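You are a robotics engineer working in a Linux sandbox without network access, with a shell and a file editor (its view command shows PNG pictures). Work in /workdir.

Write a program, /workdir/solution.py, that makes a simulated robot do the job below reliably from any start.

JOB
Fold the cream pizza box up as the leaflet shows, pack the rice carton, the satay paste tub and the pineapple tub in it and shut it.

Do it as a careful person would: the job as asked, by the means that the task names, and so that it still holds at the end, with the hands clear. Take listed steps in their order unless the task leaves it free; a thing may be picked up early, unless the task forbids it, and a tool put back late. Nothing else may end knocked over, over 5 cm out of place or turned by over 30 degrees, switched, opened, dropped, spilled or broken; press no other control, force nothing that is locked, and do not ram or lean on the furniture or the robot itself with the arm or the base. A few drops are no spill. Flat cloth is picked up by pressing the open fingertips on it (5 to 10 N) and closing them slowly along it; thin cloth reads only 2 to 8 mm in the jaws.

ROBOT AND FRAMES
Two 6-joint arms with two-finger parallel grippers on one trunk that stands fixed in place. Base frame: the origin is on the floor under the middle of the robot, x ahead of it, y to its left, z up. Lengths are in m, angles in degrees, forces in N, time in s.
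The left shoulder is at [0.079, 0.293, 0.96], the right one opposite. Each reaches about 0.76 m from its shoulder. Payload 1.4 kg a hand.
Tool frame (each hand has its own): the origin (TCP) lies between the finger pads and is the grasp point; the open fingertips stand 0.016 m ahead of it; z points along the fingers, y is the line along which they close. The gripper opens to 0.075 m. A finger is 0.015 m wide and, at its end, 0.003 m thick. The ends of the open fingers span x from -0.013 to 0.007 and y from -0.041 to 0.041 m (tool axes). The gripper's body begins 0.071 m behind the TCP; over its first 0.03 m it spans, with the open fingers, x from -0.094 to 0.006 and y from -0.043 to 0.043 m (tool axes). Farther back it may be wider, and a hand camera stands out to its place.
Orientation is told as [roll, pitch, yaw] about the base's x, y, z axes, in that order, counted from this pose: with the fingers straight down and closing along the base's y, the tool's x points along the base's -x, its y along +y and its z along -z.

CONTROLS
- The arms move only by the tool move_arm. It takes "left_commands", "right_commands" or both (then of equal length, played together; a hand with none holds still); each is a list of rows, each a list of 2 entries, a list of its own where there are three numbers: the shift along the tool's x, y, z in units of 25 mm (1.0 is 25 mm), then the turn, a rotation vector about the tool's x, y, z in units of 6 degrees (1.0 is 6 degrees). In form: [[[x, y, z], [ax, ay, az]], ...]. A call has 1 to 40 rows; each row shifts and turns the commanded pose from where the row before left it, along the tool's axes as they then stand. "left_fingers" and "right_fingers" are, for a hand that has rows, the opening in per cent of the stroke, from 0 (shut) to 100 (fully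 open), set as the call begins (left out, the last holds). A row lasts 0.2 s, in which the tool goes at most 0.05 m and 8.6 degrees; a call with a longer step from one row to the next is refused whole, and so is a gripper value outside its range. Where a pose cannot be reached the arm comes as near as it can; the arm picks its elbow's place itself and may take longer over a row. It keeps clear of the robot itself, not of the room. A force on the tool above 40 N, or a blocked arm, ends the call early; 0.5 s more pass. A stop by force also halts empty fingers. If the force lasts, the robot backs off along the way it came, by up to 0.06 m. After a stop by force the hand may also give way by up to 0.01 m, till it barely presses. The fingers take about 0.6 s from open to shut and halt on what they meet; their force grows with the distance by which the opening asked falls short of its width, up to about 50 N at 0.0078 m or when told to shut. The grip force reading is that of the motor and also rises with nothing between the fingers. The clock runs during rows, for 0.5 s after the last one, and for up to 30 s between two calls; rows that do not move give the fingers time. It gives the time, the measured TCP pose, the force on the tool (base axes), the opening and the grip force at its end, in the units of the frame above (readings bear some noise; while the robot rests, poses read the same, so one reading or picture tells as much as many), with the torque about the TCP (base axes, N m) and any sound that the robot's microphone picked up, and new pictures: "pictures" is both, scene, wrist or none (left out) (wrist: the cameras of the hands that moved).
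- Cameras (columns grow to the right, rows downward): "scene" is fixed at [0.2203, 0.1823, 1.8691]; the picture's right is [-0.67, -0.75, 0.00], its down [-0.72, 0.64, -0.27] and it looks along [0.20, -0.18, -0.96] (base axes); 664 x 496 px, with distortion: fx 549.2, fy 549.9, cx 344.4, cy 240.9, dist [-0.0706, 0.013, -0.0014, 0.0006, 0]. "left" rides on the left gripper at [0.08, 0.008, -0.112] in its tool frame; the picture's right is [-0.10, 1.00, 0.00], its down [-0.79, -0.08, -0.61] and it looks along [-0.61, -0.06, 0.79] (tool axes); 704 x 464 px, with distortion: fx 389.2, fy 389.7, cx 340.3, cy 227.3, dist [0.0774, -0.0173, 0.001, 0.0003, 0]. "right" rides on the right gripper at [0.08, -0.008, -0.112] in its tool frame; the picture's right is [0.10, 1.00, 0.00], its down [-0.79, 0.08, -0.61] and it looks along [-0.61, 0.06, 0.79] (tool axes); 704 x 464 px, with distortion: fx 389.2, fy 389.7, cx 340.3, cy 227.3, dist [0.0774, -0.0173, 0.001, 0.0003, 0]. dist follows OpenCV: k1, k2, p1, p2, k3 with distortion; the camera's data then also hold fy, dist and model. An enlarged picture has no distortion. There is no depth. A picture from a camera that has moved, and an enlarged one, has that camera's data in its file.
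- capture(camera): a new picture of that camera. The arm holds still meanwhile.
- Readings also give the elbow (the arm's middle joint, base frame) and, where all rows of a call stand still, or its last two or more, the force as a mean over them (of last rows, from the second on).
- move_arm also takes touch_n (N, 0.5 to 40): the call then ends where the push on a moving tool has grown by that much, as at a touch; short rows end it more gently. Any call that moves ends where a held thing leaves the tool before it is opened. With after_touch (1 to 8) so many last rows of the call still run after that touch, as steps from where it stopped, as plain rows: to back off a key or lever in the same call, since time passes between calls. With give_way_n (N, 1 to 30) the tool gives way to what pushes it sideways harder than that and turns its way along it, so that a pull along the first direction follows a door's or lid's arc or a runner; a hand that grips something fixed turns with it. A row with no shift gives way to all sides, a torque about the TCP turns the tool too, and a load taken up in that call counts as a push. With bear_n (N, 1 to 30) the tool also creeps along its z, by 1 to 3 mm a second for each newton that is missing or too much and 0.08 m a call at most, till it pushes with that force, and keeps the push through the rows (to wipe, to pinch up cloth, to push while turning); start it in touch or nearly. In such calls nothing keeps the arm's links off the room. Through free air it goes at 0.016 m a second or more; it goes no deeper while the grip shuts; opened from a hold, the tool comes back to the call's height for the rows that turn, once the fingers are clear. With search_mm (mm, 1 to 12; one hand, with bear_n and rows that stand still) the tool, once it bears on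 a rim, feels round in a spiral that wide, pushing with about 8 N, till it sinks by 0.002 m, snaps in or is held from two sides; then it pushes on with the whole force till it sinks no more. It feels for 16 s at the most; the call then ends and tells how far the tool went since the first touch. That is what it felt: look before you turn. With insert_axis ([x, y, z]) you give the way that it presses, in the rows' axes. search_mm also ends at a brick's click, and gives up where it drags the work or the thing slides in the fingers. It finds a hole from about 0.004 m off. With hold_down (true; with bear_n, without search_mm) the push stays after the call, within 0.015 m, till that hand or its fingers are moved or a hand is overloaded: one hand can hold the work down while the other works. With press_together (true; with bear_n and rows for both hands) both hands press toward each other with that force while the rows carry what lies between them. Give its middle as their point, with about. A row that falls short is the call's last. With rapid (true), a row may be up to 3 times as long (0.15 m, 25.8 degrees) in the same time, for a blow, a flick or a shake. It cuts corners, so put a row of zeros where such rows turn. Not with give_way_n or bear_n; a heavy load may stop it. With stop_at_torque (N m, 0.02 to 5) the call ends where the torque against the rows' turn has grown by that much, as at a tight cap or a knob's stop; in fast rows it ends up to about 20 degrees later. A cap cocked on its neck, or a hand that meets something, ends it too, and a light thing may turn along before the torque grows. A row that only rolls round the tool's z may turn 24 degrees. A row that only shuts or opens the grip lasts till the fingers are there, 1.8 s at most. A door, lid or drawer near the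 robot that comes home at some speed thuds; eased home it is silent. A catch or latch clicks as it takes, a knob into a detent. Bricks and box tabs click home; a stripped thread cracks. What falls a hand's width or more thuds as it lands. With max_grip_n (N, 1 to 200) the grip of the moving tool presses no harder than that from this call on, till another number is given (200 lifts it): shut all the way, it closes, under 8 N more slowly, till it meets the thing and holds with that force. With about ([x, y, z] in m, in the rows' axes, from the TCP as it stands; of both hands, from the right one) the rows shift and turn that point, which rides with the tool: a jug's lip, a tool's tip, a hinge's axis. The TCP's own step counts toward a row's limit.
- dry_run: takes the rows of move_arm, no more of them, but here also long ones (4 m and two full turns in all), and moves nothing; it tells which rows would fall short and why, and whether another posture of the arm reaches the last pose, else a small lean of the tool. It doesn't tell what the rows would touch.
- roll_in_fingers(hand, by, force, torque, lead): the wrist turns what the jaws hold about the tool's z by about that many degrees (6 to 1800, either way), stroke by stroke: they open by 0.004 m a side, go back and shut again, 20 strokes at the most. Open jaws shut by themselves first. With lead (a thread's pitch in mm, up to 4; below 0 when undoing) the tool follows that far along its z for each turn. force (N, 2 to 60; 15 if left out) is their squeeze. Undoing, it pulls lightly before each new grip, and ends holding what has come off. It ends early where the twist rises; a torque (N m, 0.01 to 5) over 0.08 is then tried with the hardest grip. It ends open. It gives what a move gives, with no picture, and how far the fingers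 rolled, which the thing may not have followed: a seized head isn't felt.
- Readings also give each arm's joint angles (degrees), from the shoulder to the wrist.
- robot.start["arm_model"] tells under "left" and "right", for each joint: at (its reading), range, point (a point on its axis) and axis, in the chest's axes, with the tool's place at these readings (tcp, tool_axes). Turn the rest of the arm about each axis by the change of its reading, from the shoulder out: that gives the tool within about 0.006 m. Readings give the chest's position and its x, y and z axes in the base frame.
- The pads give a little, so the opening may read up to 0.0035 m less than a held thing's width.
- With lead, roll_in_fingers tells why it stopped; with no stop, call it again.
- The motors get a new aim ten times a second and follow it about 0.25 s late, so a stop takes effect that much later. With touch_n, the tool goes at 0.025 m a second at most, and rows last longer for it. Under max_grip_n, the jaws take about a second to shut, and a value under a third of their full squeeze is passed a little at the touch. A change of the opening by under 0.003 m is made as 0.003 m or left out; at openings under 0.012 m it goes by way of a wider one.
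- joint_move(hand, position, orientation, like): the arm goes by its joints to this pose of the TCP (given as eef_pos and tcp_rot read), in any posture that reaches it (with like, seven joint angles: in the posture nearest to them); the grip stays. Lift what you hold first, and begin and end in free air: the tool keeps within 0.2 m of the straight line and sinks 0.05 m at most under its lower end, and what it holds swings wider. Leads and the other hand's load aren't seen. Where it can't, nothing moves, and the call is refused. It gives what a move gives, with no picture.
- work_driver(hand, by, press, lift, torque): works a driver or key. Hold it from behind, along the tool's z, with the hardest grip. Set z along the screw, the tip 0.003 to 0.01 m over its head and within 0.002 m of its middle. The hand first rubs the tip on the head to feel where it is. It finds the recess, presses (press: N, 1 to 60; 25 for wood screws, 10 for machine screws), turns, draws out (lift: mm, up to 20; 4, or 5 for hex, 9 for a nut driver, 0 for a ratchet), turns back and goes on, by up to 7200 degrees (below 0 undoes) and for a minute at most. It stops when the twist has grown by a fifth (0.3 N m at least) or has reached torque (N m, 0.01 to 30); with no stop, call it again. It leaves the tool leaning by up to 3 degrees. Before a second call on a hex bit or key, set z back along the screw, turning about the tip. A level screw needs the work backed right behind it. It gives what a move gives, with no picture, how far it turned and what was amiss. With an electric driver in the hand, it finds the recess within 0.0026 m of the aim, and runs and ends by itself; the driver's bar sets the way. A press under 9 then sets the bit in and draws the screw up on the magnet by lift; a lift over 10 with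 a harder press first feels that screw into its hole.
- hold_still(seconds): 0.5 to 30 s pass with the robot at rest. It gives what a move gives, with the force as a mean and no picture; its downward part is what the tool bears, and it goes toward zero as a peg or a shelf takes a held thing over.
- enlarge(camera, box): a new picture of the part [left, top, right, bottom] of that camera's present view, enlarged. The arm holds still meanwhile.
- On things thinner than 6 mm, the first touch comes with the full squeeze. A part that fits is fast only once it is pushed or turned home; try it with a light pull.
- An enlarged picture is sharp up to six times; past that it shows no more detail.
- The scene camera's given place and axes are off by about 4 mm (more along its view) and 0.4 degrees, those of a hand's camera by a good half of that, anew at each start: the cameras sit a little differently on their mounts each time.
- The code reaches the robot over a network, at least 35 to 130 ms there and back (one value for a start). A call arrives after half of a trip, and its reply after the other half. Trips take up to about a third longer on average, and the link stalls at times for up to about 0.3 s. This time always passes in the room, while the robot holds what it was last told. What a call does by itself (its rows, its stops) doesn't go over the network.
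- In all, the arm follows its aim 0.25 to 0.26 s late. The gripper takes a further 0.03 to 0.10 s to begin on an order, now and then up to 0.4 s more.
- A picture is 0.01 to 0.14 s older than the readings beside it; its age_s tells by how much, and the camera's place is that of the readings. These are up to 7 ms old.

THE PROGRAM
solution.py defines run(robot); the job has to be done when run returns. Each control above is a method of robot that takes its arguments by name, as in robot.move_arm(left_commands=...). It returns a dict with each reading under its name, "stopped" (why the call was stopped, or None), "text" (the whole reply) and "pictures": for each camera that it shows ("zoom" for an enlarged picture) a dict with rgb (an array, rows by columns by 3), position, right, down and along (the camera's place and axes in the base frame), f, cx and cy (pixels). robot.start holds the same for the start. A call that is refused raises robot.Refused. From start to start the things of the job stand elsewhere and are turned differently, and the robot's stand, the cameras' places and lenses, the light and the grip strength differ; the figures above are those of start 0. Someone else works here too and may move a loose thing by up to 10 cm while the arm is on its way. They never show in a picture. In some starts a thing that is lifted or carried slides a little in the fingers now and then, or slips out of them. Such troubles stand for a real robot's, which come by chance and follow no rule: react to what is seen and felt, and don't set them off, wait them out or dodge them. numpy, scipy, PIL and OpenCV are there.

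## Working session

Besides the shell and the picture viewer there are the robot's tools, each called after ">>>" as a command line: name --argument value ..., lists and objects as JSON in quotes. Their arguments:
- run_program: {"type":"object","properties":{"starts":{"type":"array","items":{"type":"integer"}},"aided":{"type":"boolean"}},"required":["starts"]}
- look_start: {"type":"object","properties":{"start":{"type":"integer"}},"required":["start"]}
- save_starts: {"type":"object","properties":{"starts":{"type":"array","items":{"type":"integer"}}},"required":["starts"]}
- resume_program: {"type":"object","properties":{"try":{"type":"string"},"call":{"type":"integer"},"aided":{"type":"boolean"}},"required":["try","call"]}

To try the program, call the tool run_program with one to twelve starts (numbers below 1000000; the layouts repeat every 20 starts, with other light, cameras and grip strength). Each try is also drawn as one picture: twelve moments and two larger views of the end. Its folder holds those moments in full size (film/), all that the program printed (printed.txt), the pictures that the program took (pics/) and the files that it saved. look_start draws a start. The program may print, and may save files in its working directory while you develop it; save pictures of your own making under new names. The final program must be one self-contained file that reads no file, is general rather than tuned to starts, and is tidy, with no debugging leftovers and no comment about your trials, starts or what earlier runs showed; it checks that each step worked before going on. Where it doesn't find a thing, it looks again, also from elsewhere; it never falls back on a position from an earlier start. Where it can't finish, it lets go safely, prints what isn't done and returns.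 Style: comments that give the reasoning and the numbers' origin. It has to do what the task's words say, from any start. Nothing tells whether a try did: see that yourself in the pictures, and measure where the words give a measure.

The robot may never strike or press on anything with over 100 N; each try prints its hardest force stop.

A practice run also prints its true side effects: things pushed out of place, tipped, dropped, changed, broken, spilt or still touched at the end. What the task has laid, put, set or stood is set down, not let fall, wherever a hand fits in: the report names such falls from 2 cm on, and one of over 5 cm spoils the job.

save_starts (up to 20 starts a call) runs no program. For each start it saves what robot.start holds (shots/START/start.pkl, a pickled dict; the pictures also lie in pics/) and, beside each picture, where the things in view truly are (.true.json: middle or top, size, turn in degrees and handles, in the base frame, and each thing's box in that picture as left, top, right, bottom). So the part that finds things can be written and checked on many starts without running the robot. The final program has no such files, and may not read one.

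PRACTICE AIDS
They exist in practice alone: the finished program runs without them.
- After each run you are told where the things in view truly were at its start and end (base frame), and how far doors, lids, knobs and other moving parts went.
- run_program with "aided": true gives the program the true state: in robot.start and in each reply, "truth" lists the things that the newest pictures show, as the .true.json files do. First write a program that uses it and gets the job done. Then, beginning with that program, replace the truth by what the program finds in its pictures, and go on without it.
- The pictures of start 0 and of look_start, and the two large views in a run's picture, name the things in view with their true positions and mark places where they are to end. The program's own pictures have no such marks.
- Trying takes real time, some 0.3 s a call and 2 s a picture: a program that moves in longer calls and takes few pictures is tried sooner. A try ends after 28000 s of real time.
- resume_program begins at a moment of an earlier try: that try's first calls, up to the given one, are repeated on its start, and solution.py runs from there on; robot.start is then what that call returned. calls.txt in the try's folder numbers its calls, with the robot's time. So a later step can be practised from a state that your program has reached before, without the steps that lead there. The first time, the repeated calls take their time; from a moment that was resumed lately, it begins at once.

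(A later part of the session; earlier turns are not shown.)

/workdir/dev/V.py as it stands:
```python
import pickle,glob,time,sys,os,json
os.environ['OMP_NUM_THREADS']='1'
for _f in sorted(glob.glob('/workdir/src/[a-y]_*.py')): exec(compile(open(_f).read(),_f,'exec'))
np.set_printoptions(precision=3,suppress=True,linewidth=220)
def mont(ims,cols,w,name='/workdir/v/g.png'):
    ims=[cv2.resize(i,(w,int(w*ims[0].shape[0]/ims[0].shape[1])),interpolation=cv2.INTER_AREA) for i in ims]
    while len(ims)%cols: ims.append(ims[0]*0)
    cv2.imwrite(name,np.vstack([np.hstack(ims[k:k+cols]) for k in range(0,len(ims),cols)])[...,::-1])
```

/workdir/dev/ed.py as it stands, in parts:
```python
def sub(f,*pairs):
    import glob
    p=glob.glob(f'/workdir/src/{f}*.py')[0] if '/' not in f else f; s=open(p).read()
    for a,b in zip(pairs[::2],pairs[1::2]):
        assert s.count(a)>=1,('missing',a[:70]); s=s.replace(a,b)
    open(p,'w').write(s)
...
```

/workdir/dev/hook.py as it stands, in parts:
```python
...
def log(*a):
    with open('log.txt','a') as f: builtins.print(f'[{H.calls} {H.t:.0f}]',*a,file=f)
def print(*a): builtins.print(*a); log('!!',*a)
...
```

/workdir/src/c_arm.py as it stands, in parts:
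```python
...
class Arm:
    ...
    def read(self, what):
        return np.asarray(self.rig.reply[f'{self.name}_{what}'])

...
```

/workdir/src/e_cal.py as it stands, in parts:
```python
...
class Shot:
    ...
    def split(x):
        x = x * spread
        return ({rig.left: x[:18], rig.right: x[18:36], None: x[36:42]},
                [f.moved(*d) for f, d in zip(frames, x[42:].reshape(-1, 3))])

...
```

```bash
cd /workdir; dev/lg 062 | cut -c1-160 | grep -E "raise_side|fold_ear|=====|roll|lift"; dev/lg 069 | cut -c1-200; cat dev/R.py | head -40
```

```text
===== 062_start14
[141 279] raise_side 1
[190 331] ~ fold_tray/raise_side/lead stopped in row 1 (right hand): the arm was blocked (hand on something outside) []
[200 347] raise_side -1
[209 362] ~ fold_tray/raise_side/go None ["right short: row 20 (row 20: the arm would meet the robot's body; short by 0.004 m and 4.0 degrees)"]  -> 366,40,-9 s
[266 422] fold_ear front ear+  -> 333,81,-28
[302 472] fold_ear front ear+
[303 476] ~ fold_tray/fold_ear/held_down/go None ['left short: row 2 (row 2: joint 4 at its end (1 is at the shoulder); short by 0.008 m and 3.0 degrees)']
[314 488] fold_ear front ear+  -> 332,82,-28 fe+84
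[347 534] fold_ear front ear-
[406 622] fold_ear back ear+  -> 377,52,-1 be+93
[439 664] fold_ear back ear-
[448 679] ~ fold_tray/fold_ear/go None ["left short: row 9 (row 9: the arm would meet the robot's body; short by 0.014 m and 5.0 degrees)"]
[458 692] fold_ear back ear-
[467 706] ~ fold_tray/fold_ear/go None ["left short: row 6 (row 6: the arm would meet the robot's body; short by 0.013 m and 2.0 degrees)"]
[477 718] fold_ear back ear-
[486 731] ~ fold_tray/fold_ear/go None ["left short: row 5 (row 5: the arm would meet the robot's body; short by 0.011 m and 4.0 degrees)"]
[496 742] fold_ear back ear-
[505 755] ~ fold_tray/fold_ear/go None ["left short: row 6 (row 6: the arm would meet the robot's body; short by 0.013 m and 2.0 degrees)"]
===== 062_start5
===== 069_start0

[402 597] lift_front  -> 413,159,-8 F3 s-82 fe-88 be-89 s+75 fe+87 be+92
[424 641] lift_front  -> 413,160,-7 F20
[446 680] lift_front  -> 413,160,-7 F43
[469 722] roll_front
[471 726] . play l aim [-35. 20. 33.] now [-31. 20. 34.] F [1. 1. 0.] [0.413 0.16 -7.296 0.] F43 s-82 fe-88 be-89 s+75 fe+87 be+92
[475 727] . play l aim [-35. 20. 11.] now [-32. 21. 12.] F [-1. 1. 1.] [0.413 0.16 -7.296 0.] F43 s-82 fe-88 be-89 s+75 fe+87 be+92
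[479 731] . play l aim [-35. 20. 3.] now [-37. 21. 4.] F [-0. 0. 7.] [0.413 0.16 -7.296 0.] F43 s-82 fe-88 be-89 s+75 fe+87 be+92
[481 732] . play l aim [-35. 20. 3.] now [-37. 21. 3.] F [-0. 2. 16.] [0.413 0.16 -7.296 0.] F43 s-82 fe-88 be-89 s+75 fe+87 be+92
[483 735] . play r aim [-9. -185. 50.] now [-7. -183. 55.] F [1. 2. 0.] [0.413 0.16 -7.296 0.] F43 s-82 fe-88 be-89 s+75 fe+87 be+92
[485 736] . play r aim [-10. -165. 50.] now [-8. -165. 54.] F [-1. -1. 1.] [0.413 0.16 -7.296 0.] F43 s-82 fe-88 be-89 s+75 fe+87 be+92
[489 739] . play r aim [-10. -139. 73.] now [-6. -123. 82.] F [-2. -3. 1.] [0.413 0.16 -7.296 0.] F68 T2 I2 s-82 fe-88 be-89 s+75 fe+87 be+92
[491 740] . play r aim [-10. -139. 73.] now [-5. -128. 81.] F [1. 1. 1.] [0.413 0.16 -7.296 0.] F66 T2 I2 s-82 fe-88 be-89 s+75 fe+87 be+92
[493 741] . play r aim [-10. -110. 85.] now [-7. -106. 86.] F [-1. -2. 1.] [0.413 0.16 -7.296 0.] F78 T3 I2 s-82 fe-88 be-89 s+75 fe+87 be+92
[495 742] . play r aim [-10. -110. 85.] now [-7. -106. 87.] F [2. 2. 2.] [0.413 0.16 -7.296 0.] F78 T3 I3 s-82 fe-88 be-89 s+75 fe+87 be+92
[497 743] . play r aim [-10. -86. 86.] now [-11. -90. 84.] F [-2. -3. 0.] [0.413 0.16 -7.296 0.] F87 T4 I4 s-82 fe-89 be-89 s+75 fe+89 be+92
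[499 744] . play r aim [-10. -86. 86.] now [-11. -88. 85.] F [2. 2. 2.] [0.413 0.16 -7.296 0.] F88 T4 I4 s-82 fe-89 be-89 s+75 fe+89 be+92
[501 745] . play r aim [-10. -71. 81.] now [-11. -70. 81.] F [0. 0. 3.] [0.413 0.16 -7.296 0.] F94 T14 I11 s-81 fe-118 be-89 s+75 fe+103 be+92
[503 747] . play r aim [-10. -60. 69.] now [-12. -61. 69.] F [-1. -2. 5.] [0.413 0.16 -7.296 0.] F94 T35 I12 s-80 fe-121 be-89 s+75 fe+106 be+92
[505 748] . play r aim [-10. -53. 61.] now [-11. -55. 57.] F [1. 1. 5.] [0.413 0.16 -7.296 0.] F94 T60 I13 s-80 fe-117 be-89 s+80 fe+115 be+92
[507 748] . play r aim [-10. -53. 61.] now [-12. -55. 57.] F [-1. -3. 4.] [0.413 0.16 -7.296 0.] F94 T60 I13 s-80 fe-116 be-89 s+80 fe+115 be+92
[509 750] . play r aim [-10. -61. 58.] now [-11. -62. 56.] F [-1. -1. 6.] [0.413 0.16 -7.296 0.] F90 T64 I12 s-80 fe-111 be-89 s+80 fe+111 be+92
[511 751] . play r aim [-10. -58. 48.] now [-12. -60. 45.] F [0. 2. 8.] [0.413 0.16 -7.296 0.] F91 T83 I12 s-90 fe-109 be-89 s+90 fe+113 be+92
[513 752] . play r aim [-10. -58. 48.] now [-11. -60. 44.] F [-1. 2. 7.] [0.413 0.16 -7.465 0.] F91 T86 I12 s-91 fe-108 be-89 s+92 fe+112 be+92
[515 753] . play r aim [-10. -57. 37.] now [-11. -59. 43.] F [-1. 3. 12.] [0.413 0.16 -7.465 0.] F91 T87 I12 s-91 fe-107 be-89 s+92 fe+112 be+92
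[517 754] . play r aim [-10. -57. 37.] now [-11. -59. 43.] F [-2. -0. 14.] [0.413 0.16 -7.465 0.] F91 T87 I12 s-91 fe-107 be-89 s+92 fe+112 be+92
[519 755] . play r aim [-10. -57. 29.] now [-10. -59. 42.] F [-5. -3. 17.] [0.413 0.16 -7.465 0.] F91 T87 I12 s-91 fe-107 be-89 s+92 fe+111 be+92
[521 756] . play r aim [-10. -57. 29.] now [-11. -59. 42.] F [-3. -3. 16.] [0.413 0.16 -7.465 0.] F91 T87 I12 s-91 fe-107 be-89 s+92 fe+111 be+92
[523 757] . play r aim [-10. -58. 20.] now [-10. -58. 42.] F [-5. -3. 18.] [0.413 0.16 -7.465 0.] F91 T87 I12 s-91 fe-107 be-89 s+92 fe+111 be+92
[525 758] . play r aim [-10. -58. 20.] now [-10. -58. 42.] F [-4. -3. 16.] [0.413 0.16 -7.465 0.] F91 T87 I12 s-91 fe-107 be-89 s+92 fe+111 be+92
[527 759] . play r aim [-10. -59. 14.] now [-10. -58. 42.] F [-5. -4. 18.] [0.413 0.16 -7.296 0.] F91 T87 I12 s-91 fe-107 be-89 s+92 fe+110 be+92
[529 760] . play r aim [-10. -59. 14.] now [-10. -58. 42.] F [-4. -2. 17.] [0.413 0.16 -7.296 0.] F91 T87 I12 s-91 fe-107 be-89 s+92 fe+110 be+92
[531 761] . play r aim [-10. -59. 21.] now [-10. -56. 43.] F [-3. -3. 14.] [0.413 0.16 -7.296 0.] F91 T87 I13 s-90 fe-102 be-89 s+92 fe+109 be+92
[533 763] . play r aim [-5. -76. 22.] now [-4. -74. 46.] F [-2. -4. 8.] [0.413 0.16 -7.296 0.] F91 T87 I13 s-90 fe-102 be-89 s+92 fe+109 be+92
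[535 764] . play r aim [-5. -82. 22.] now [-1. -77. 51.] F [-1. 0. 7.] [0.413 0.16 -7.127 0.] F91 T85 I3 s-88 fe-96 be-89 s+88 fe+100 be+92
[537 768] . play r aim [-5. -82. 22.] now [-4. -76. 45.] F [-1. -1. 21.] [0.413 0.16 -7.127 0.] F91 T95 I3 L-2 s-91 fe-96 be-89 s+91 fe+99 be+92
[539 770] . play r aim [-5. -82. 22.] now [-4. -76. 45.] F [-2. -2. 20.] [0.413 0.16 -7.127 0.] F91 T97 I3 L-2 s-91 fe-96 be-89 s+92 fe+99 be+92
[541 772] . play r aim [-5. -82. 22.] now [-4. -76. 45.] F [-1. -1. 20.] [0.413 0.16 -7.127 0.] F91 T97 I3 L-2 s-91 fe-96 be-89 s+92 fe+99 be+92
[543 774] . play r aim [-5. -82. 22.] now [-4. -76. 45.] F [-2. -3. 22.] [0.413 0.16 -7.127 0.] F91 T97 I3 L-2 s-91 fe-96 be-89 s+92 fe+99 be+92
[545 776] . play r aim [-5. -82. 22.] now [-4. -76. 45.] F [-2. -2. 22.] [0.413 0.16 -7.127 0.] F91 T97 I3 L-2 s-91 fe-96 be-89 s+92 fe+99 be+92
[547 778] . play r aim [-5. -82. 22.] now [-7. -78. 41.] F [-1. -1. 26.] [0.413 0.16 -7.127 0.] F91 T97 I4 L-2 s-91 fe-96 be-89 s+92 fe+98 be+92
[549 780] . play r aim [-5. -82. 22.] now [-7. -78. 41.] F [-2. -1. 26.] [0.413 0.16 -7.127 0.] F91 T97 I4 L-2 s-91 fe-96 be-89 s+92 fe+98 be+92
[551 782] . play r aim [-5. -82. 22.] now [-7. -78. 41.] F [-2. -2. 27.] [0.413 0.16 -7.127 0.] F91 T97 I4 L-2 s-91 fe-96 be-89 s+92 fe+98 be+92
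[553 784] . play r aim [-5. -82. 22.] now [-7. -78. 41.] F [-2. -1. 27.] [0.413 0.16 -7.127 0.] F91 T98 I4 L-2 s-91 fe-96 be-89 s+92 fe+98 be+92
[555 786] . play r aim [-5. -82. 22.] now [-7. -78. 41.] F [-2. -1. 27.] [0.413 0.16 -7.127 0.] F91 T98 I4 L-2 s-91 fe-96 be-89 s+92 fe+98 be+92
[557 788] . play r aim [-5. -82. 22.] now [-7. -78. 41.] F [-2. -1. 26.] [0.413 0.16 -7.127 0.] F91 T98 I4 L-2 s-91 fe-96 be-89 s+92 fe+98 be+92
[559 792] . play r aim [-5. -82. 22.] now [3. -65. 51.] F [-2. 0. 6.] [0.413 0.16 -6.958 0.] F88 T89 I3 L-2 s-89 fe-89 be-89 s+89 fe+89 be+92
[561 794] . play r aim [-5. -82. 72.] now [-3. -83. 74.] F [1. 4. 0.] [0.413 0.16 -6.958 0.] F72 T71 I3 L-2 s-86 fe-88 be-89 s+81 fe+87 be+92
[563 796] . play l aim [-35. 20. 33.] now [-38. 19. 29.] F [-1. -1. 0.] [0.413 0.16 -7.148 0.] F72 T71 I3 L-2 s-86 fe-88 be-89 s+81 fe+87 be+92
[565 800] . play r aim [-18. -248. 175.] now [-17. -246. 181.] F [2. 2. -0.] [0.422 0.184 -5.941 0.] F53 T57 I2 s-86 fe-88 be-89 s+81 fe+87 be+92
[568 803] . play l aim [-82. 34. 122.] now [-80. 34. 122.] F [-0. 0. 0.] [0.422 0.184 -5.941 0.] F53 T57 I2 s-86 fe-88 be-89 s+81 fe+87 be+92  -> 422,184,-6 F53 s-86 s+81 T57
[570 803] roll_front
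[572 809] . play l aim [0. 20. 33.] now [1. 21. 35.] F [-3. -1. 1.] [0.422 0.184 -5.941 0.] F53 T57 I2 s-86 fe-88 be-89 s+81 fe+87 be+92
[576 810] . play l aim [0. 20. 11.] now [3. 20. 13.] F [1. 0. 1.] [0.422 0.184 -5.941 0.] F53 T57 I2 s-86 fe-88 be-89 s+81 fe+87 be+92
[579 813] . play l aim [0. 20. 3.] now [-0. 21. 5.] F [1. 0. 7.] [0.422 0.184 -5.941 0.] F53 T57 I2 s-86 fe-88 be-89 s+81 fe+87 be+92
[581 814] . play l aim [0. 20. 3.] now [-1. 21. 3.] F [-1. 0. 15.] [0.422 0.184 -5.941 0.] F53 T57 I2 s-86 fe-88 be-89 s+81 fe+87 be+92
[583 817] . play r aim [-40. -185. 50.] now [-39. -185. 51.] F [-0. -1. -1.] [0.422 0.184 -5.941 0.] F53 T57 I2 s-86 fe-88 be-89 s+81 fe+87 be+92
[585 818] . play r aim [-40. -165. 50.] now [-38. -163. 56.] F [-0. -2. -0.] [0.422 0.184 -5.941 0.] F53 T57 I2 s-86 fe-88 be-89 s+81 fe+87 be+92
[589 821] . play r aim [-40. -139. 73.] now [-32. -118. 85.] F [0. -1. -0.] [0.422 0.184 -5.941 0.] F53 T57 I2 s-86 fe-88 be-89 s+81 fe+87 be+92
[591 822] . play r aim [-40. -139. 73.] now [-39. -129. 79.] F [1. 2. 1.] [0.422 0.184 -5.941 0.] F53 T57 I2 s-86 fe-88 be-89 s+81 fe+87 be+92
[593 824] . play r aim [-40. -110. 85.] now [-41. -105. 84.] F [-1. -3. -0.] [0.422 0.184 -5.941 0.] F53 T57 I2 s-86 fe-88 be-89 s+81 fe+87 be+92
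[595 825] . play r aim [-40. -110. 85.] now [-40. -108. 84.] F [-0. -1. -0.] [0.422 0.184 -5.941 0.] F53 T57 I2 s-86 fe-88 be-89 s+81 fe+87 be+92
[597 826] . play r aim [-40. -86. 86.] now [-40. -91. 82.] F [-2. -4. -1.] [0.422 0.184 -5.941 0.] F59 T59 I2 s-86 fe-88 be-89 s+81 fe+87 be+92
[599 827] . play r aim [-40. -86. 86.] now [-41. -88. 83.] F [-1. -2. 0.] [0.422 0.184 -5.941 0.] F60 T59 I2 s-86 fe-88 be-89 s+81 fe+87 be+92
[601 828] . play r aim [-40. -71. 81.] now [-41. -61. 78.] F [1. 3. 0.] [0.422 0.184 -5.941 0.] F76 T66 I2 s-86 fe-88 be-89 s+81 fe+87 be+92
[603 829] . play r aim [-40. -71. 81.] now [-41. -61. 78.] F [0. 0. 0.] [0.422 0.184 -5.941 0.] F76 T66 I2 s-86 fe-88 be-89 s+81 fe+87 be+92
[605 830] . play r aim [-40. -60. 69.] now [-43. -55. 62.] F [-2. -3. 3.] [0.422 0.184 -5.941 0.] F76 T82 I6 s-86 fe-88 be-89 s+84 fe+92 be+92
[607 831] . play r aim [-40. -60. 69.] now [-43. -55. 62.] F [-0. -1. 1.] [0.422 0.184 -5.941 0.] F76 T82 I6 s-86 fe-88 be-89 s+84 fe+92 be+92
[609 832] . play r aim [-40. -53. 61.] now [-43. -53. 53.] F [1. 1. 3.] [0.422 0.184 -5.941 0.] F76 T90 I9 s-88 fe-89 be-89 s+88 fe+94 be+92
[611 833] . play r aim [-40. -53. 61.] now [-43. -53. 53.] F [-0. 1. 3.] [0.422 0.184 -5.941 0.] F76 T90 I9 s-88 fe-89 be-89 s+88 fe+94 be+92
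[613 834] . play r aim [-40. -61. 58.] now [-44. -66. 49.] F [-0. -0. 3.] [0.422 0.184 -5.941 0.] F72 T97 I10 s-90 fe-89 be-89 s+90 fe+90 be+92
[615 835] . play r aim [-40. -61. 58.] now [-44. -66. 49.] F [1. 2. 4.] [0.422 0.184 -5.941 0.] F71 T97 I10 s-90 fe-88 be-89 s+90 fe+90 be+92
[617 836] . play r aim [-40. -58. 48.] now [-44. -66. 48.] F [-1. 1. 8.] [0.422 0.184 -5.941 0.] F71 T96 I11 s-90 fe-89 be-89 s+90 fe+90 be+92
[619 837] . play r aim [-40. -58. 48.] now [-43. -65. 48.] F [-3. -1. 9.] [0.422 0.184 -5.941 0.] F72 T95 I13 s-90 fe-89 be-89 s+90 fe+90 be+92
[621 838] . play r aim [-40. -57. 37.] now [-44. -64. 45.] F [-2. -1. 16.] [0.422 0.184 -5.941 0.] F72 T89 I22 s-90 fe-90 be-89 s+90 fe+90 be+92
[623 839] . play r aim [-40. -57. 37.] now [-44. -64. 45.] F [-2. 0. 14.] [0.422 0.184 -5.941 0.] F72 T89 I22 s-90 fe-90 be-89 s+90 fe+91 be+92
[625 840] . play r aim [-40. -57. 29.] now [-44. -64. 45.] F [-5. -4. 14.] [0.422 0.184 -5.941 0.] F72 T89 I22 s-90 fe-91 be-89 s+90 fe+91 be+92
[627 841] . play r aim [-40. -57. 29.] now [-44. -64. 45.] F [-2. -1. 14.] [0.422 0.184 -5.941 0.] F73 T89 I22 s-90 fe-91 be-89 s+90 fe+91 be+92
[629 842] . play r aim [-40. -58. 20.] now [-43. -63. 46.] F [-2. 1. 16.] [0.422 0.184 -5.772 0.] F73 T89 I22 s-90 fe-91 be-89 s+90 fe+91 be+92
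[631 843] . play r aim [-40. -58. 20.] now [-43. -63. 45.] F [-3. -1. 16.] [0.422 0.184 -5.772 0.] F73 T89 I22 s-90 fe-91 be-89 s+90 fe+91 be+92
[633 844] . play r aim [-40. -59. 14.] now [-43. -63. 45.] F [-3. -1. 18.] [0.422 0.184 -5.772 0.] F73 T89 I22 s-90 fe-91 be-89 s+90 fe+91 be+92
[635 845] . play r aim [-40. -59. 14.] now [-43. -63. 45.] F [-4. -1. 17.] [0.422 0.184 -5.772 0.] F73 T89 I21 s-90 fe-91 be-89 s+90 fe+91 be+92
[637 846] . play r aim [-40. -58. 21.] now [-44. -64. 46.] F [-3. -2. 16.] [0.422 0.184 -5.772 0.] F77 T93 I14 s-90 fe-91 be-89 s+90 fe+92 be+92
[639 848] . play r aim [-35. -76. 22.] now [-37. -79. 50.] F [-4. -3. 8.] [0.422 0.184 -5.772 0.] F79 T92 I12 s-90 fe-92 be-89 s+90 fe+93 be+92
[641 849] . play r aim [-35. -82. 22.] now [-36. -79. 51.] F [-2. -1. 7.] [0.422 0.184 -5.772 0.] F91 T83 I10 s-88 fe-94 be-89 s+88 fe+96 be+92
[643 853] . play r aim [-35. -82. 22.] now [-39. -79. 47.] F [-2. -0. 22.] [0.422 0.184 -5.772 0.] F91 T90 I10 s-89 fe-94 be-89 s+90 fe+96 be+92
[645 855] . play r aim [-35. -82. 22.] now [-39. -79. 47.] F [-2. -1. 21.] [0.422 0.184 -5.772 0.] F91 T92 I10 s-90 fe-94 be-89 s+90 fe+96 be+92
[647 857] . play r aim [-35. -82. 22.] now [-39. -79. 46.] F [-2. -2. 22.] [0.422 0.184 -5.772 0.] F91 T92 I10 s-90 fe-94 be-89 s+90 fe+96 be+92
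[649 859] . play r aim [-35. -82. 22.] now [-39. -79. 46.] F [-2. -1. 23.] [0.422 0.184 -5.772 0.] F91 T93 I10 s-90 fe-94 be-89 s+90 fe+96 be+92
[651 861] . play r aim [-35. -82. 22.] now [-39. -79. 46.] F [-3. -1. 23.] [0.422 0.184 -5.772 0.] F91 T94 I10 s-90 fe-94 be-89 s+91 fe+96 be+92
[653 863] . play r aim [-35. -82. 22.] now [-42. -81. 42.] F [-1. -1. 28.] [0.422 0.184 -5.772 0.] F91 T95 I10 s-90 fe-94 be-89 s+91 fe+96 be+92
[655 865] . play r aim [-35. -82. 22.] now [-42. -81. 42.] F [-1. -0. 27.] [0.422 0.184 -5.772 0.] F91 T95 I10 s-90 fe-94 be-89 s+91 fe+95 be+92
[657 867] . play r aim [-35. -82. 22.] now [-42. -81. 42.] F [-2. 0. 27.] [0.422 0.184 -5.755 0.] F91 T96 I10 s-90 fe-94 be-89 s+91 fe+95 be+92
[659 869] . play r aim [-35. -82. 22.] now [-42. -81. 42.] F [-2. -0. 27.] [0.422 0.184 -5.738 0.] F91 T96 I10 s-90 fe-94 be-89 s+91 fe+95 be+92
[661 871] . play r aim [-35. -82. 22.] now [-42. -81. 42.] F [-1. -0. 27.] [0.422 0.184 -5.738 0.] F91 T96 I10 s-90 fe-94 be-89 s+91 fe+95 be+92
[663 873] . play r aim [-35. -82. 22.] now [-42. -81. 42.] F [-2. -1. 28.] [0.422 0.184 -5.738 0.] F91 T96 I10 s-90 fe-94 be-89 s+91 fe+95 be+92
[665 877] . play r aim [-35. -82. 22.] now [-36. -73. 51.] F [-3. -2. 8.] [0.422 0.184 -5.738 0.] F80 T91 I9 s-89 fe-89 be-89 s+89 fe+89 be+92
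[667 878] . play r aim [-35. -82. 72.] now [-37. -82. 71.] F [2. 3. 1.] [0.422 0.184 -5.738 0.] F73 T70 I11 s-86 fe-88 be-89 s+81 fe+87 be+92
[669 880] . play l aim [-1. 20. 33.] now [-4. 19. 27.] F [1. -1. -0.] [0.423 0.184 -5.755 0.] F72 T70 I11 s-86 fe-88 be-89 s+81 fe+87 be+92
[671 883] . play r aim [-33. -189. 140.] now [-31. -186. 145.] F [1. 0. 0.] [0.432 0.219 -9.031 0.] F53 T57 I10 s-86 fe-88 be-89 s+81 fe+87 be+92
< truncated lines 122-173 >
...ont
[783 972] slide [0.4 0.092 -4. 0.]
[785 982] . play l aim [-45. 45. 33.] now [-41. 46. 35.] F [0. 0. 1.] [0.446 0.249 -10.068 0.] F53 T57 I11 s-86 fe-88 be-89 s+81 fe+87 be+92
[789 983] . play l aim [-45. 45. 11.] now [-41. 46. 13.] F [-1. 0. 0.] [0.446 0.249 -10.068 0.] F53 T57 I11 s-86 fe-88 be-89 s+81 fe+87 be+92
[792 986] . play l aim [-45. 45. 3.] now [-46. 46. 3.] F [1. 0. 9.] [0.446 0.249 -10.068 0.] F53 T57 I11 s-86 fe-88 be-89 s+81 fe+87 be+92
[794 990] . play l aim [-47. 27. 3.] now [-45. 30. 3.] F [1. 2. 6.] [0.406 0.112 -7.296 0.] F49 T57 I11 s-86 fe-87 be-88 s+81 fe+86 be+91
[796 990] . play l aim [-47. 24. -1.] now [-45. 29. 3.] F [-1. 3. 11.] [0.406 0.112 -7.487 0.] F49 T57 I11 s-86 fe-87 be-88 s+81 fe+86 be+91
[798 991] . play l aim [-47. 26. -1.] now [-46. 29. 3.] F [-0. 4. 12.] [0.406 0.111 -7.296 0.] F49 T57 I11 s-86 fe-87 be-88 s+81 fe+86 be+91
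[800 992] . play l aim [-47. 26. -1.] now [-46. 29. 3.] F [-1. 5. 15.] [0.406 0.111 -7.296 0.] F49 T57 I11 s-86 fe-87 be-88 s+81 fe+86 be+91
[802 995] . play l aim [-47. 29. 33.] now [-50. 34. 26.] F [-0. -1. -1.] [0.406 0.11 -7.317 0.] F49 T57 I11 s-86 fe-87 be-88 s+81 fe+86 be+91
[804 996] . play r aim [70. -79. 159.] now [70. -76. 159.] F [3. 0. -1.] [0.406 0.11 -7.317 0.] F49 T57 I11 s-86 fe-87 be-88 s+81 fe+86 be+91
[807 999] . play l aim [-109. 16. 136.] now [-108. 18. 133.] F [1. 0. -0.] [0.406 0.11 -7.317 0.] F49 T57 I11 s-86 fe-87 be-88 s+81 fe+86 be+91  -> 406,110,-7 F49
[809 999] slide [0.4 0.092 -4. 0.]
[811 1002] . play l aim [-45. 45. 33.] now [-44. 44. 34.] F [-2. 0. 1.] [0.406 0.11 -7.317 0.] F49 T57 I11 s-86 fe-87 be-88 s+81 fe+86 be+91
[815 1003] . play l aim [-45. 45. 11.] now [-43. 45. 11.] F [1. -1. 0.] [0.406 0.11 -7.317 0.] F49 T57 I11 s-86 fe-87 be-88 s+81 fe+86 be+91
[818 1006] . play l aim [-45. 45. 3.] now [-44. 45. 3.] F [0. -1. 8.] [0.406 0.11 -7.317 0.] F49 T57 I11 s-86 fe-87 be-88 s+81 fe+86 be+91
[820 1007] . play l aim [-45. 39. 3.] now [-45. 40. 3.] F [1. 3. 7.] [0.401 0.098 -6.958 0.] F49 T57 I11 s-86 fe-87 be-88 s+81 fe+86 be+91
[822 1008] . play l aim [-46. 38. -1.] now [-45. 40. 3.] F [-0. 3. 10.] [0.401 0.097 -6.789 0.] F49 T57 I11 s-86 fe-87 be-88 s+81 fe+86 be+91
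[824 1009] . play l aim [-46. 38. -1.] now [-45. 40. 3.] F [-0. 5. 12.] [0.401 0.097 -6.958 0.] F49 T57 I11 s-86 fe-87 be-88 s+81 fe+86 be+91
[826 1010] . play l aim [-46. 38. -1.] now [-45. 39. 3.] F [0. 4. 13.] [0.401 0.097 -7.127 0.] F49 T57 I11 s-86 fe-87 be-88 s+81 fe+86 be+91
[828 1012] . play l aim [-46. 40. 33.] now [-47. 45. 27.] F [1. -1. -1.] [0.401 0.097 -7.127 0.] F49 T57 I11 s-86 fe-87 be-88 s+81 fe+86 be+91
[830 1015] . play r aim [-19. -93. 203.] now [-18. -92. 206.] F [2. 1. 0.] [0.401 0.097 -7.127 0.] F49 T57 I11 s-86 fe-87 be-88 s+81 fe+86 be+91
[833 1017] . play l aim [-101. 128. 124.] now [-97. 131. 121.] F [1. -0. 0.] [0.388 0.139 -16.129 0.] F49 T57 I11 s-84 fe-87 be-71 s+81 fe+86 be+91  -> 388,139,-16 be-71
[835 1017] slide [0.4 0.092 -4. 0.]
[837 1020] . play l aim [0. 215. 33.] now [2. 218. 33.] F [-1. -1. 1.] [0.388 0.139 -16.129 0.] F49 T57 I11 s-84 fe-87 be-71 s+81 fe+86 be+91
[839 1024] . play r aim [0. -30. 33.] now [-3. -30. 38.] F [1. 0. 0.] [0.388 0.139 -16.129 0.] F49 T57 I11 s-84 fe-87 be-71 s+81 fe+86 be+91
[843 1026] . play l aim [0. 215. 11.] now [2. 217. 11.] F [-1. 0. 0.] [0.388 0.139 -16.129 0.] F49 T57 I11 s-84 fe-87 be-71 s+81 fe+86 be+91
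[846 1028] . play r aim [0. -30. 11.] now [-0. -27. 19.] F [-0. -0. 1.] [0.388 0.139 -16.129 0.] F49 T57 I11 s-84 fe-87 be-71 s+81 fe+86 be+91
[849 1032] . play l aim [0. 215. 3.] now [2. 216. 3.] F [-0. -0. 7.] r aim [0. -30. 3.] now [-2. -30. 4.] F [-1. -1. 7.] [0.388 0.139 -16.129 0.] F49 T57 I11 s-84 fe-87 be-71 s+81 fe+86 be+91
[851 1034] . play l aim [-10. 210. 3.] now [-8. 209. 3.] F [-0. 3. 7.] r aim [5. -34. 3.] now [4. -36. 4.] F [-1. 6. 8.] [0.397 0.097 -7.487 0.] F49 T57 I11 s-84 fe-87 be-71 s+81 fe+86 be+91
[853 1035] . play l aim [-11. 208. -1.] now [-8. 209. 3.] F [3. 3. 11.] [0.397 0.097 -7.487 0.] F49 T57 I11 s-84 fe-87 be-71 s+81 fe+86 be+91
[855 1036] . play l aim [-11. 209. -1.] now [-9. 209. 3.] F [3. 4. 10.] [0.397 0.096 -7.487 0.] F49 T57 I11 s-84 fe-87 be-71 s+81 fe+86 be+91
[857 1037] . play l aim [-11. 209. -1.] now [-9. 209. 3.] F [3. 3. 10.] [0.397 0.096 -7.487 0.] F49 T57 I11 s-84 fe-87 be-71 s+81 fe+86 be+91
[859 1038] . play r aim [6. -35. -1.] now [4. -36. 3.] F [-4. 4. 11.] [0.397 0.096 -7.465 0.] F49 T57 I11 s-84 fe-87 be-71 s+81 fe+86 be+91
[861 1039] . play r aim [6. -35. -1.] now [4. -36. 3.] F [-4. 3. 12.] [0.397 0.096 -7.465 0.] F49 T57 I11 s-84 fe-87 be-71 s+81 fe+86 be+91
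[863 1040] . play r aim [6. -35. -1.] now [4. -36. 3.] F [-4. 3. 12.] [0.397 0.096 -7.465 0.] F49 T57 I11 s-84 fe-87 be-71 s+81 fe+86 be+91
[865 1042] . play l aim [-10. 211. 33.] now [-11. 211. 29.] F [0. -1. -0.] r aim [5. -33. 33.] now [5. -36. 27.] F [-1. 0. -0.] [0.397 0.096 -7.465 0.] F49 T57 I11 s-84 fe-87 be-71 s+81 fe+86 be+91
[867 1047] . play l aim [-66. 248. 174.] now [-65. 248. 170.] F [-0. 1. -0.] [0.397 0.096 -7.465 0.] F49 T57 I11 s-84 fe-87 be-72 s+81 fe+86 be+91
[870 1050] . play r aim [95. -41. 135.] now [97. -43. 141.] F [-2. -2. -1.] [0.397 0.096 -7.129 0.] F49 T57 I11 s-84 fe-87 be-72 s+81 fe+86 be+91  -> 397,96,-7
[874 1056] . play r aim [-79. -522. 235.] now [-78. -520. 237.] F [1. 0. -1.] [0.397 0.096 -7.129 0.] F49 T57 I11 s-84 fe-87 be-72 s+81 fe+86 be+91
[876 1060] . play l aim [-35. 45. 33.] now [-33. 47. 33.] F [-1. 1. 1.] [0.397 0.096 -7.465 0.] F49 T57 I11 s-84 fe-87 be-72 s+81 fe+86 be+91
[880 1061] . play l aim [-35. 45. 11.] now [-33. 46. 11.] F [1. 0. 2.] [0.397 0.096 -7.465 0.] F49 T57 I11 s-84 fe-87 be-72 s+81 fe+86 be+91
[884 1065] . play l aim [-35. 45. 3.] now [-35. 46. 3.] F [0. 0. 6.] [0.397 0.096 -7.465 0.] F49 T57 I11 s-84 fe-87 be-72 s+81 fe+86 be+91
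[886 1066] . play l aim [-35. 45. 3.] now [-36. 46. 2.] F [-1. 2. 17.] [0.397 0.096 -7.465 0.] F49 T57 I11 s-84 fe-87 be-72 s+81 fe+86 be+91
[888 1069] . play r aim [-10. -185. 50.] now [-10. -185. 55.] F [-2. -2. 0.] [0.397 0.096 -7.465 0.] F49 T57 I11 s-84 fe-87 be-72 s+81 fe+86 be+91
[890 1070] . play r aim [-10. -165. 50.] now [-9. -164. 55.] F [-1. -1. 0.] [0.397 0.096 -7.465 0.] F49 T57 I11 s-84 fe-87 be-72 s+81 fe+86 be+91
[894 1073] . play r aim [-10. -139. 73.] now [-2. -124. 80.] F [2. 2. -0.] [0.397 0.096 -7.465 0.] F49 T57 I11 s-84 fe-87 be-72 s+81 fe+86 be+91
[896 1074] . play r aim [-10. -139. 73.] now [-10. -133. 74.] F [-3. -2. -0.] [0.397 0.096 -7.465 0.] F49 T57 I11 s-84 fe-87 be-72 s+81 fe+86 be+91
[898 1075] . play r aim [-10. -110. 85.] now [-9. -102. 85.] F [-1. -2. -1.] [0.397 0.096 -7.465 0.] F49 T57 I11 s-84 fe-87 be-72 s+81 fe+86 be+91
[900 1076] . play r aim [-10. -110. 85.] now [-9. -106. 85.] F [1. 0. 0.] [0.397 0.096 -7.465 0.] F49 T57 I11 s-84 fe-87 be-72 s+81 fe+86 be+91
[902 1077] . play r aim [-10. -86. 86.] now [-10. -87. 83.] F [-1. -1. -0.] [0.397 0.096 -7.465 0.] F49 T57 I11 s-84 fe-87 be-72 s+81 fe+86 be+91
[904 1078] . play r aim [-10. -86. 86.] now [-10. -86. 85.] F [-0. -1. 0.] [0.397 0.096 -7.465 0.] F49 T57 I11 s-84 fe-87 be-72 s+81 fe+86 be+91
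[906 1079] . play r aim [-10. -71. 81.] now [-8. -63. 77.] F [-1. -1. -1.] [0.397 0.096 -7.465 0.] F49 T57 I11 s-84 fe-87 be-72 s+81 fe+86 be+91
[908 1080] . play r aim [-10. -71. 81.] now [-8. -66. 78.] F [3. 3. 0.] [0.397 0.096 -7.296 0.] F49 T57 I11 s-84 fe-87 be-72 s+81 fe+86 be+91
[910 1082] . play r aim [-10. -60. 69.] now [-11. -69. 61.] F [-0. 0. 0.] [0.397 0.096 -7.296 0.] F49 T58 I11 s-84 fe-87 be-72 s+81 fe+86 be+91
[912 1082] . play r aim [-10. -60. 69.] now [-12. -67. 62.] F [-3. -3. 0.] [0.397 0.096 -7.296 0.] F51 T58 I11 s-84 fe-87 be-72 s+81 fe+86 be+91
[914 1084] . play r aim [-10. -53. 61.] now [-10. -63. 60.] F [-2. -2. 1.] [0.397 0.096 -7.296 0.] F52 T62 I11 s-84 fe-87 be-72 s+81 fe+86 be+91
[916 1084] . play r aim [-10. -53. 61.] now [-10. -58. 60.] F [3. 2. 2.] [0.397 0.096 -7.296 0.] F56 T68 I11 s-84 fe-87 be-72 s+81 fe+86 be+91
[918 1086] . play r aim [-10. -61. 58.] now [-19. -82. 47.] F [-2. -2. -0.] [0.397 0.096 -7.296 0.] F51 T57 I11 s-84 fe-87 be-72 s+81 fe+86 be+91
[920 1087] . play r aim [-10. -61. 58.] now [-13. -72. 52.] F [-3. -3. -1.] [0.397 0.096 -7.296 0.] F52 T57 I11 s-84 fe-87 be-72 s+81 fe+86 be+91
[922 1088] . play r aim [-10. -58. 48.] now [-12. -69. 50.] F [1. 1. 1.] [0.397 0.096 -7.296 0.] F52 T64 I11 s-84 fe-87 be-72 s+81 fe+86 be+91
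[924 1089] . play r aim [-10. -58. 48.] now [-12. -66. 48.] F [-1. -4. 3.] [0.397 0.096 -7.296 0.] F52 T78 I11 s-84 fe-87 be-72 s+81 fe+86 be+91
[926 1090] . play r aim [-10. -57. 37.] now [-12. -68. 42.] F [-3. -7. 7.] [0.397 0.096 -7.296 0.] F46 T93 I13 s-84 fe-87 be-72 s+82 fe+84 be+91
[928 1091] . play r aim [-10. -57. 37.] now [-12. -67. 41.] F [-2. -6. 9.] [0.397 0.096 -7.296 0.] F46 T95 I13 s-84 fe-87 be-72 s+83 fe+86 be+91
[930 1092] . play r aim [-10. -57. 29.] now [-12. -66. 41.] F [2. -3. 11.] [0.397 0.096 -7.296 0.] F46 T96 I13 s-84 fe-87 be-72 s+84 fe+87 be+91
[932 1093] . play r aim [-10. -57. 29.] now [-12. -66. 39.] F [-2. -8. 14.] [0.397 0.096 -7.296 0.] F44 T101 I11 s-86 fe-88 be-72 s+86 fe+89 be+91
[934 1094] . play r aim [-10. -58. 20.] now [-12. -69. 35.] F [-0. -7. 13.] [0.397 0.096 -7.296 0.] F37 T108 I12 s-91 fe-87 be-72 s+91 fe+88 be+91
[936 1095] . play r aim [-10. -58. 20.] now [-12. -77. 21.] F [0. -11. 9.] [0.397 0.096 -7.465 0.] F12 T129 I15 s-90 fe-94 be-72 s+88 fe+94 be+91
[938 1096] . play r aim [-10. -59. 14.] now [-7. -55. 7.] F [1. -6. 8.] [0.397 0.096 -7.487 0.] T155 I24 s-87 fe-111 be-72 s+82 fe+110 be+91
[940 1097] . play r aim [-10. -59. 14.] now [-7. -55. 7.] F [0. -6. 8.] [0.397 0.096 -7.317 0.] T155 I24 s-87 fe-111 be-72 s+82 fe+110 be+91
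[942 1099] . play r aim [-10. -58. 21.] now [-8. -62. 7.] F [1. 1. 1.] [0.397 0.096 -7.317 0.] F4 T154 I25 s-85 fe-113 be-72 s+77 fe+88 be+91
[944 1100] . play r aim [-10. -76. 20.] now [-10. -78. 17.] F [0. -0. -2.] [0.397 0.096 -7.317 0.] F11 T155 I24 s-85 fe-118 be-72 s+74 fe+91 be+91
[946 1102] . play r aim [-10. -82. 20.] now [-10. -80. 23.] F [-1. -1. -0.] [0.397 0.096 -7.317 0.] F12 T155 I23 s-84 fe-118 be-72 s+73 fe+91 be+91
[948 1105] . play r aim [-10. -82. 20.] now [-14. -89. 5.] F [0. 2. 10.] [0.397 0.096 -7.317 0.] F2 T154 I25 s-84 fe-112 be-72 s+72 fe+87 be+91
[950 1107] . play r aim [-10. -82. 20.] now [-14. -89. 5.] F [0. -1. 9.] [0.397 0.096 -7.296 0.] F2 T154 I25 s-84 fe-111 be-72 s+72 fe+87 be+91
[952 1109] . play r aim [-10. -82. 20.] now [-14. -89. 5.] F [0. -0. 8.] [0.397 0.096 -7.296 0.] F2 T154 I25 s-84 fe-111 be-72 s+72 fe+87 be+91
[954 1111] . play r aim [-10. -82. 20.] now [-14. -89. 5.] F [0. -1. 8.] [0.397 0.096 -7.296 0.] F2 T154 I25 s-84 fe-111 be-72 s+72 fe+87 be+91
[956 1113] . play r aim [-10. -82. 20.] now [-14. -89. 5.] F [0. -0. 9.] [0.397 0.096 -7.127 0.] F2 T154 I26 s-84 fe-111 be-72 s+72 fe+87 be+91
[958 1115] . play r aim [-10. -82. 20.] now [-14. -89. 4.] F [0. 1. 15.] [0.397 0.096 -7.127 0.] T154 I26 s-84 fe-110 be-72 s+72 fe+87 be+91
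[960 1117] . play r aim [-10. -82. 20.] now [-14. -89. 4.] F [0. 0. 14.] [0.397 0.096 -7.127 0.] T154 I26 s-84 fe-110 be-72 s+72 fe+87 be+91
[962 1119] . play r aim [-10. -82. 20.] now [-14. -89. 4.] F [0. 0. 15.] [0.397 0.096 -7.127 0.] T154 I26 s-84 fe-110 be-72 s+72 fe+87 be+91
[964 1121] . play r aim [-10. -82. 20.] now [-14. -89. 4.] F [-2. 0. 15.] [0.397 0.096 -7.127 0.] T154 I26 s-84 fe-110 be-72 s+72 fe+87 be+91
[966 1123] . play r aim [-10. -82. 20.] now [-14. -89. 4.] F [-1. 1. 15.] [0.397 0.096 -7.127 0.] T154 I26 s-84 fe-110 be-72 s+72 fe+87 be+91
[968 1125] . play r aim [-10. -82. 20.] now [-14. -89. 4.] F [-0. 0. 14.] [0.397 0.096 -7.127 0.] T154 I26 s-84 fe-110 be-72 s+72 fe+87 be+91
[970 1128] . play r aim [-10. -82. 20.] now [-10. -85. 18.] F [0. 0. -0.] [0.397 0.096 -7.127 0.] F9 T155 I23 s-83 fe-116 be-72 s+71 fe+88 be+91
[972 1129] . play r aim [-10. -82. 70.] now [-8. -83. 70.] F [-1. -1. -2.] [0.397 0.096 -7.127 0.] F9 T155 I23 s-83 fe-116 be-72 s+71 fe+88 be+91
[974 1131] . play l aim [-35. 45. 33.] now [-36. 46. 29.] F [1. -0. -1.] [0.397 0.096 -7.296 0.] F9 T155 I23 s-83 fe-116 be-72 s+71 fe+88 be+91
[976 1134] . play r aim [9. -185. 180.] now [10. -184. 187.] F [-1. 0. -0.] [0.397 0.096 -7.296 0.] F9 T155 I23 s-83 fe-116 be-72 s+71 fe+88 be+91
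[979 1137] . play l aim [0. 105. 124.] now [3. 107. 122.] F [2. 1. -1.] [0.397 0.096 -7.296 0.] F9 T155 I23 s-83 fe-116 be-72 s+71 fe+88 be+91  -> 397,96,-7 F9 s-83 fe-116 s+71 T155 I23
[981 1137] Traceback (most recent call last):    File "solution.py", line 2526, in run
    File "solution.py", line 2370, in fold_tray
    File "solution.py", line 2344, in insist
    raise GiveUp(what)
    <run_path>.GiveUp: locking the front wall

[981 1137] END real 689 cpu 26 mem 184 true [0.397 0.096 -7.296 0.] F9 T155 I23 s-83 fe-116 be-72 s+71 fe+88 be+91
# offline access to recorded runs
exec(open('/workdir/dev/V.py').read()); exec(open('/workdir/dev/lay.py').read())
import zlib
def unplain(b): return b and Box(Frame(*b[0]),b[1])
class Run:
    def __init__(s,name):
        s.dir=glob.glob(f'/workdir/runs/{name}*')[0]; s.name=s.dir.split('/')[-1]; s.recs=[]; f=open(s.dir+'/rec.pkl','rb')
        while True:
            try: s.recs.append(pickle.load(f))
            except EOFError: break
        s.views={r['call']:r for r in s.recs if r['kind']=='view'}; s.tracks=[r for r in s.recs if r['kind']=='track']
        s.files={}
        pics=sorted((p for p in glob.glob(s.dir+'/pics/*.png') if not os.path.basename(p).startswith('000')),key=lambda p:int(os.path.basename(p).split('_')[0]))
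        for p,c in zip(pics[-len(s.views):],s.views): s.files[c]=p
    def view(s,call):
        r=s.views[call]; rgb=cv2.imread(s.files[call])[...,::-1].copy(); cam=Camera(dict(r['lens'],rgb=rgb),r['position'],r['R'])
        op=np.unpackbits(np.frombuffer(zlib.decompress(r['open']),np.uint8))[:rgb.shape[0]*rgb.shape[1]].reshape(rgb.shape[:2])>0
        cam.cover=lambda *a: ~op
        v=View(cam,[],r['tint']); del cam.cover; v.rec=r; v.name=r['name']; return v
def draw(v,boxes=(),cols=((255,0,0),(0,255,0),(0,128,255)),cam=None,gain=None,mask=True):
    im=v.camera.picture['rgb'].astype(float); im=np.clip(im*(gain or 200/np.percentile(im,97)),0,255).astype(np.uint8)
    if mask: im[~v.open]//=2
    for b,c in zip(boxes,cols):
        pts,px,n,o,_=contour(b,cam or v.camera,CREASES); ok=o&in_sight(v,b,pts,px)
        for p in px[ok]: cv2.circle(im,(int(p[0]*4),int(p[1]*4)),4,c,-1,shift=2)
    return im

import io
class Un(pickle.Unpickler):
    def persistent_load(s,i): return globals()[i[1]] if i[0]=='c' else s.robot if i[0]=='robot' else np.broadcast_to(np.uint8(0),i[1])
def state(run,call,robot=None):
    r=[x for x in run.recs if x['kind']=='state' and x['call']==call][-1]; u=Un(io.BytesIO(zlib.decompress(r['data']))); u.robot=robot; return u.load()[0]
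```

```bash
cd /workdir; cat dev/ed.py; python3 - <<'E'
s=open('/workdir/dev/lg').read()
s=s.replace("        b=re.sub(r'\\s+'","        if m.group(3).startswith('. '): continue\n        b=re.sub(r'\\s+'",1)
open('/workdir/dev/lg','w').write(s)
open('/workdir/dev/fl','w').write(r'''#!/usr/bin/env python3
# fl RUN a b : compact film log
import sys,glob,re
d=sorted(glob.glob(f'/workdir/runs/{sys.argv[1]}*'))[0]; a,b=int(sys.argv[2]),int(sys.argv[3]); last={}; lp=None; prev=''
for l in open(d+'/log.txt'):
    m=re.match(r'\[(\d+) (\d+)\]\s*\. play (.*) \[([^\]]*)\] ?(.*)',l)
    if not m or not a<=int(m.group(1))<=b: continue
    now={k:int(v) for k,v in re.findall(r'(s[-+]|fe[-+]|be[-+]|w[-+]|fl|[FTIBL])(-?\d+)',m.group(5))}; p=[float(x) for x in m.group(4).split()]
    ch={k:now.get(k,0) for k in {**last,**now} if abs(now.get(k,0)-last.get(k,0))>=2}; last.update(ch)
    mv=lp is None or max(abs(p[0]-lp[0]),abs(p[1]-lp[1]),abs(p[2]-lp[2])/1000)>.0015
    if mv: lp=p
    t=re.sub(r'\s+',' ',m.group(3).replace('.','')).replace('[ ','[').replace('-0 ','0 ').replace('aim ','').replace(' now ','>').replace(' F ','F')
    if ch or mv or len(sys.argv)>4: print(m.group(1),t,f'@{p[0]*1000:.0f},{p[1]*1000:.0f},{p[2]:.0f}' if mv else '',' '.join(f'{k}{v}' for k,v in ch.items()))
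''')
E
chmod +x dev/fl; grep -n "self.box\b" src/h_bench.py | grep -i space; grep -n "Space(" src/*.py
```

```text
def sub(f,*pairs):
    import glob
    p=glob.glob(f'/workdir/src/{f}*.py')[0] if '/' not in f else f; s=open(p).read()
    for a,b in zip(pairs[::2],pairs[1::2]):
        assert s.count(a)>=1,('missing',a[:70]); s=s.replace(a,b)
    open(p,'w').write(s)
def span(f,a,b,new):
    import glob
    p=glob.glob(f'/workdir/src/{f}*.py')[0] if '/' not in f else f; s=open(p).read(); i=s.index(a); j=s.index(b,i+1) if b else len(s)
    open(p,'w').write(s[:i]+new+s[j:])
42:            space = Space(arm, self.room, self.box, opening, load)
97:        keep = Space(arm, self.room, self.box, STROKE).measure(q)[0].min(1) > ROOMY + 0.005
src/h_bench.py:42:            space = Space(arm, self.room, self.box, opening, load)
src/h_bench.py:97:        keep = Space(arm, self.room, self.box, STROKE).measure(q)[0].min(1) > ROOMY + 0.005
```

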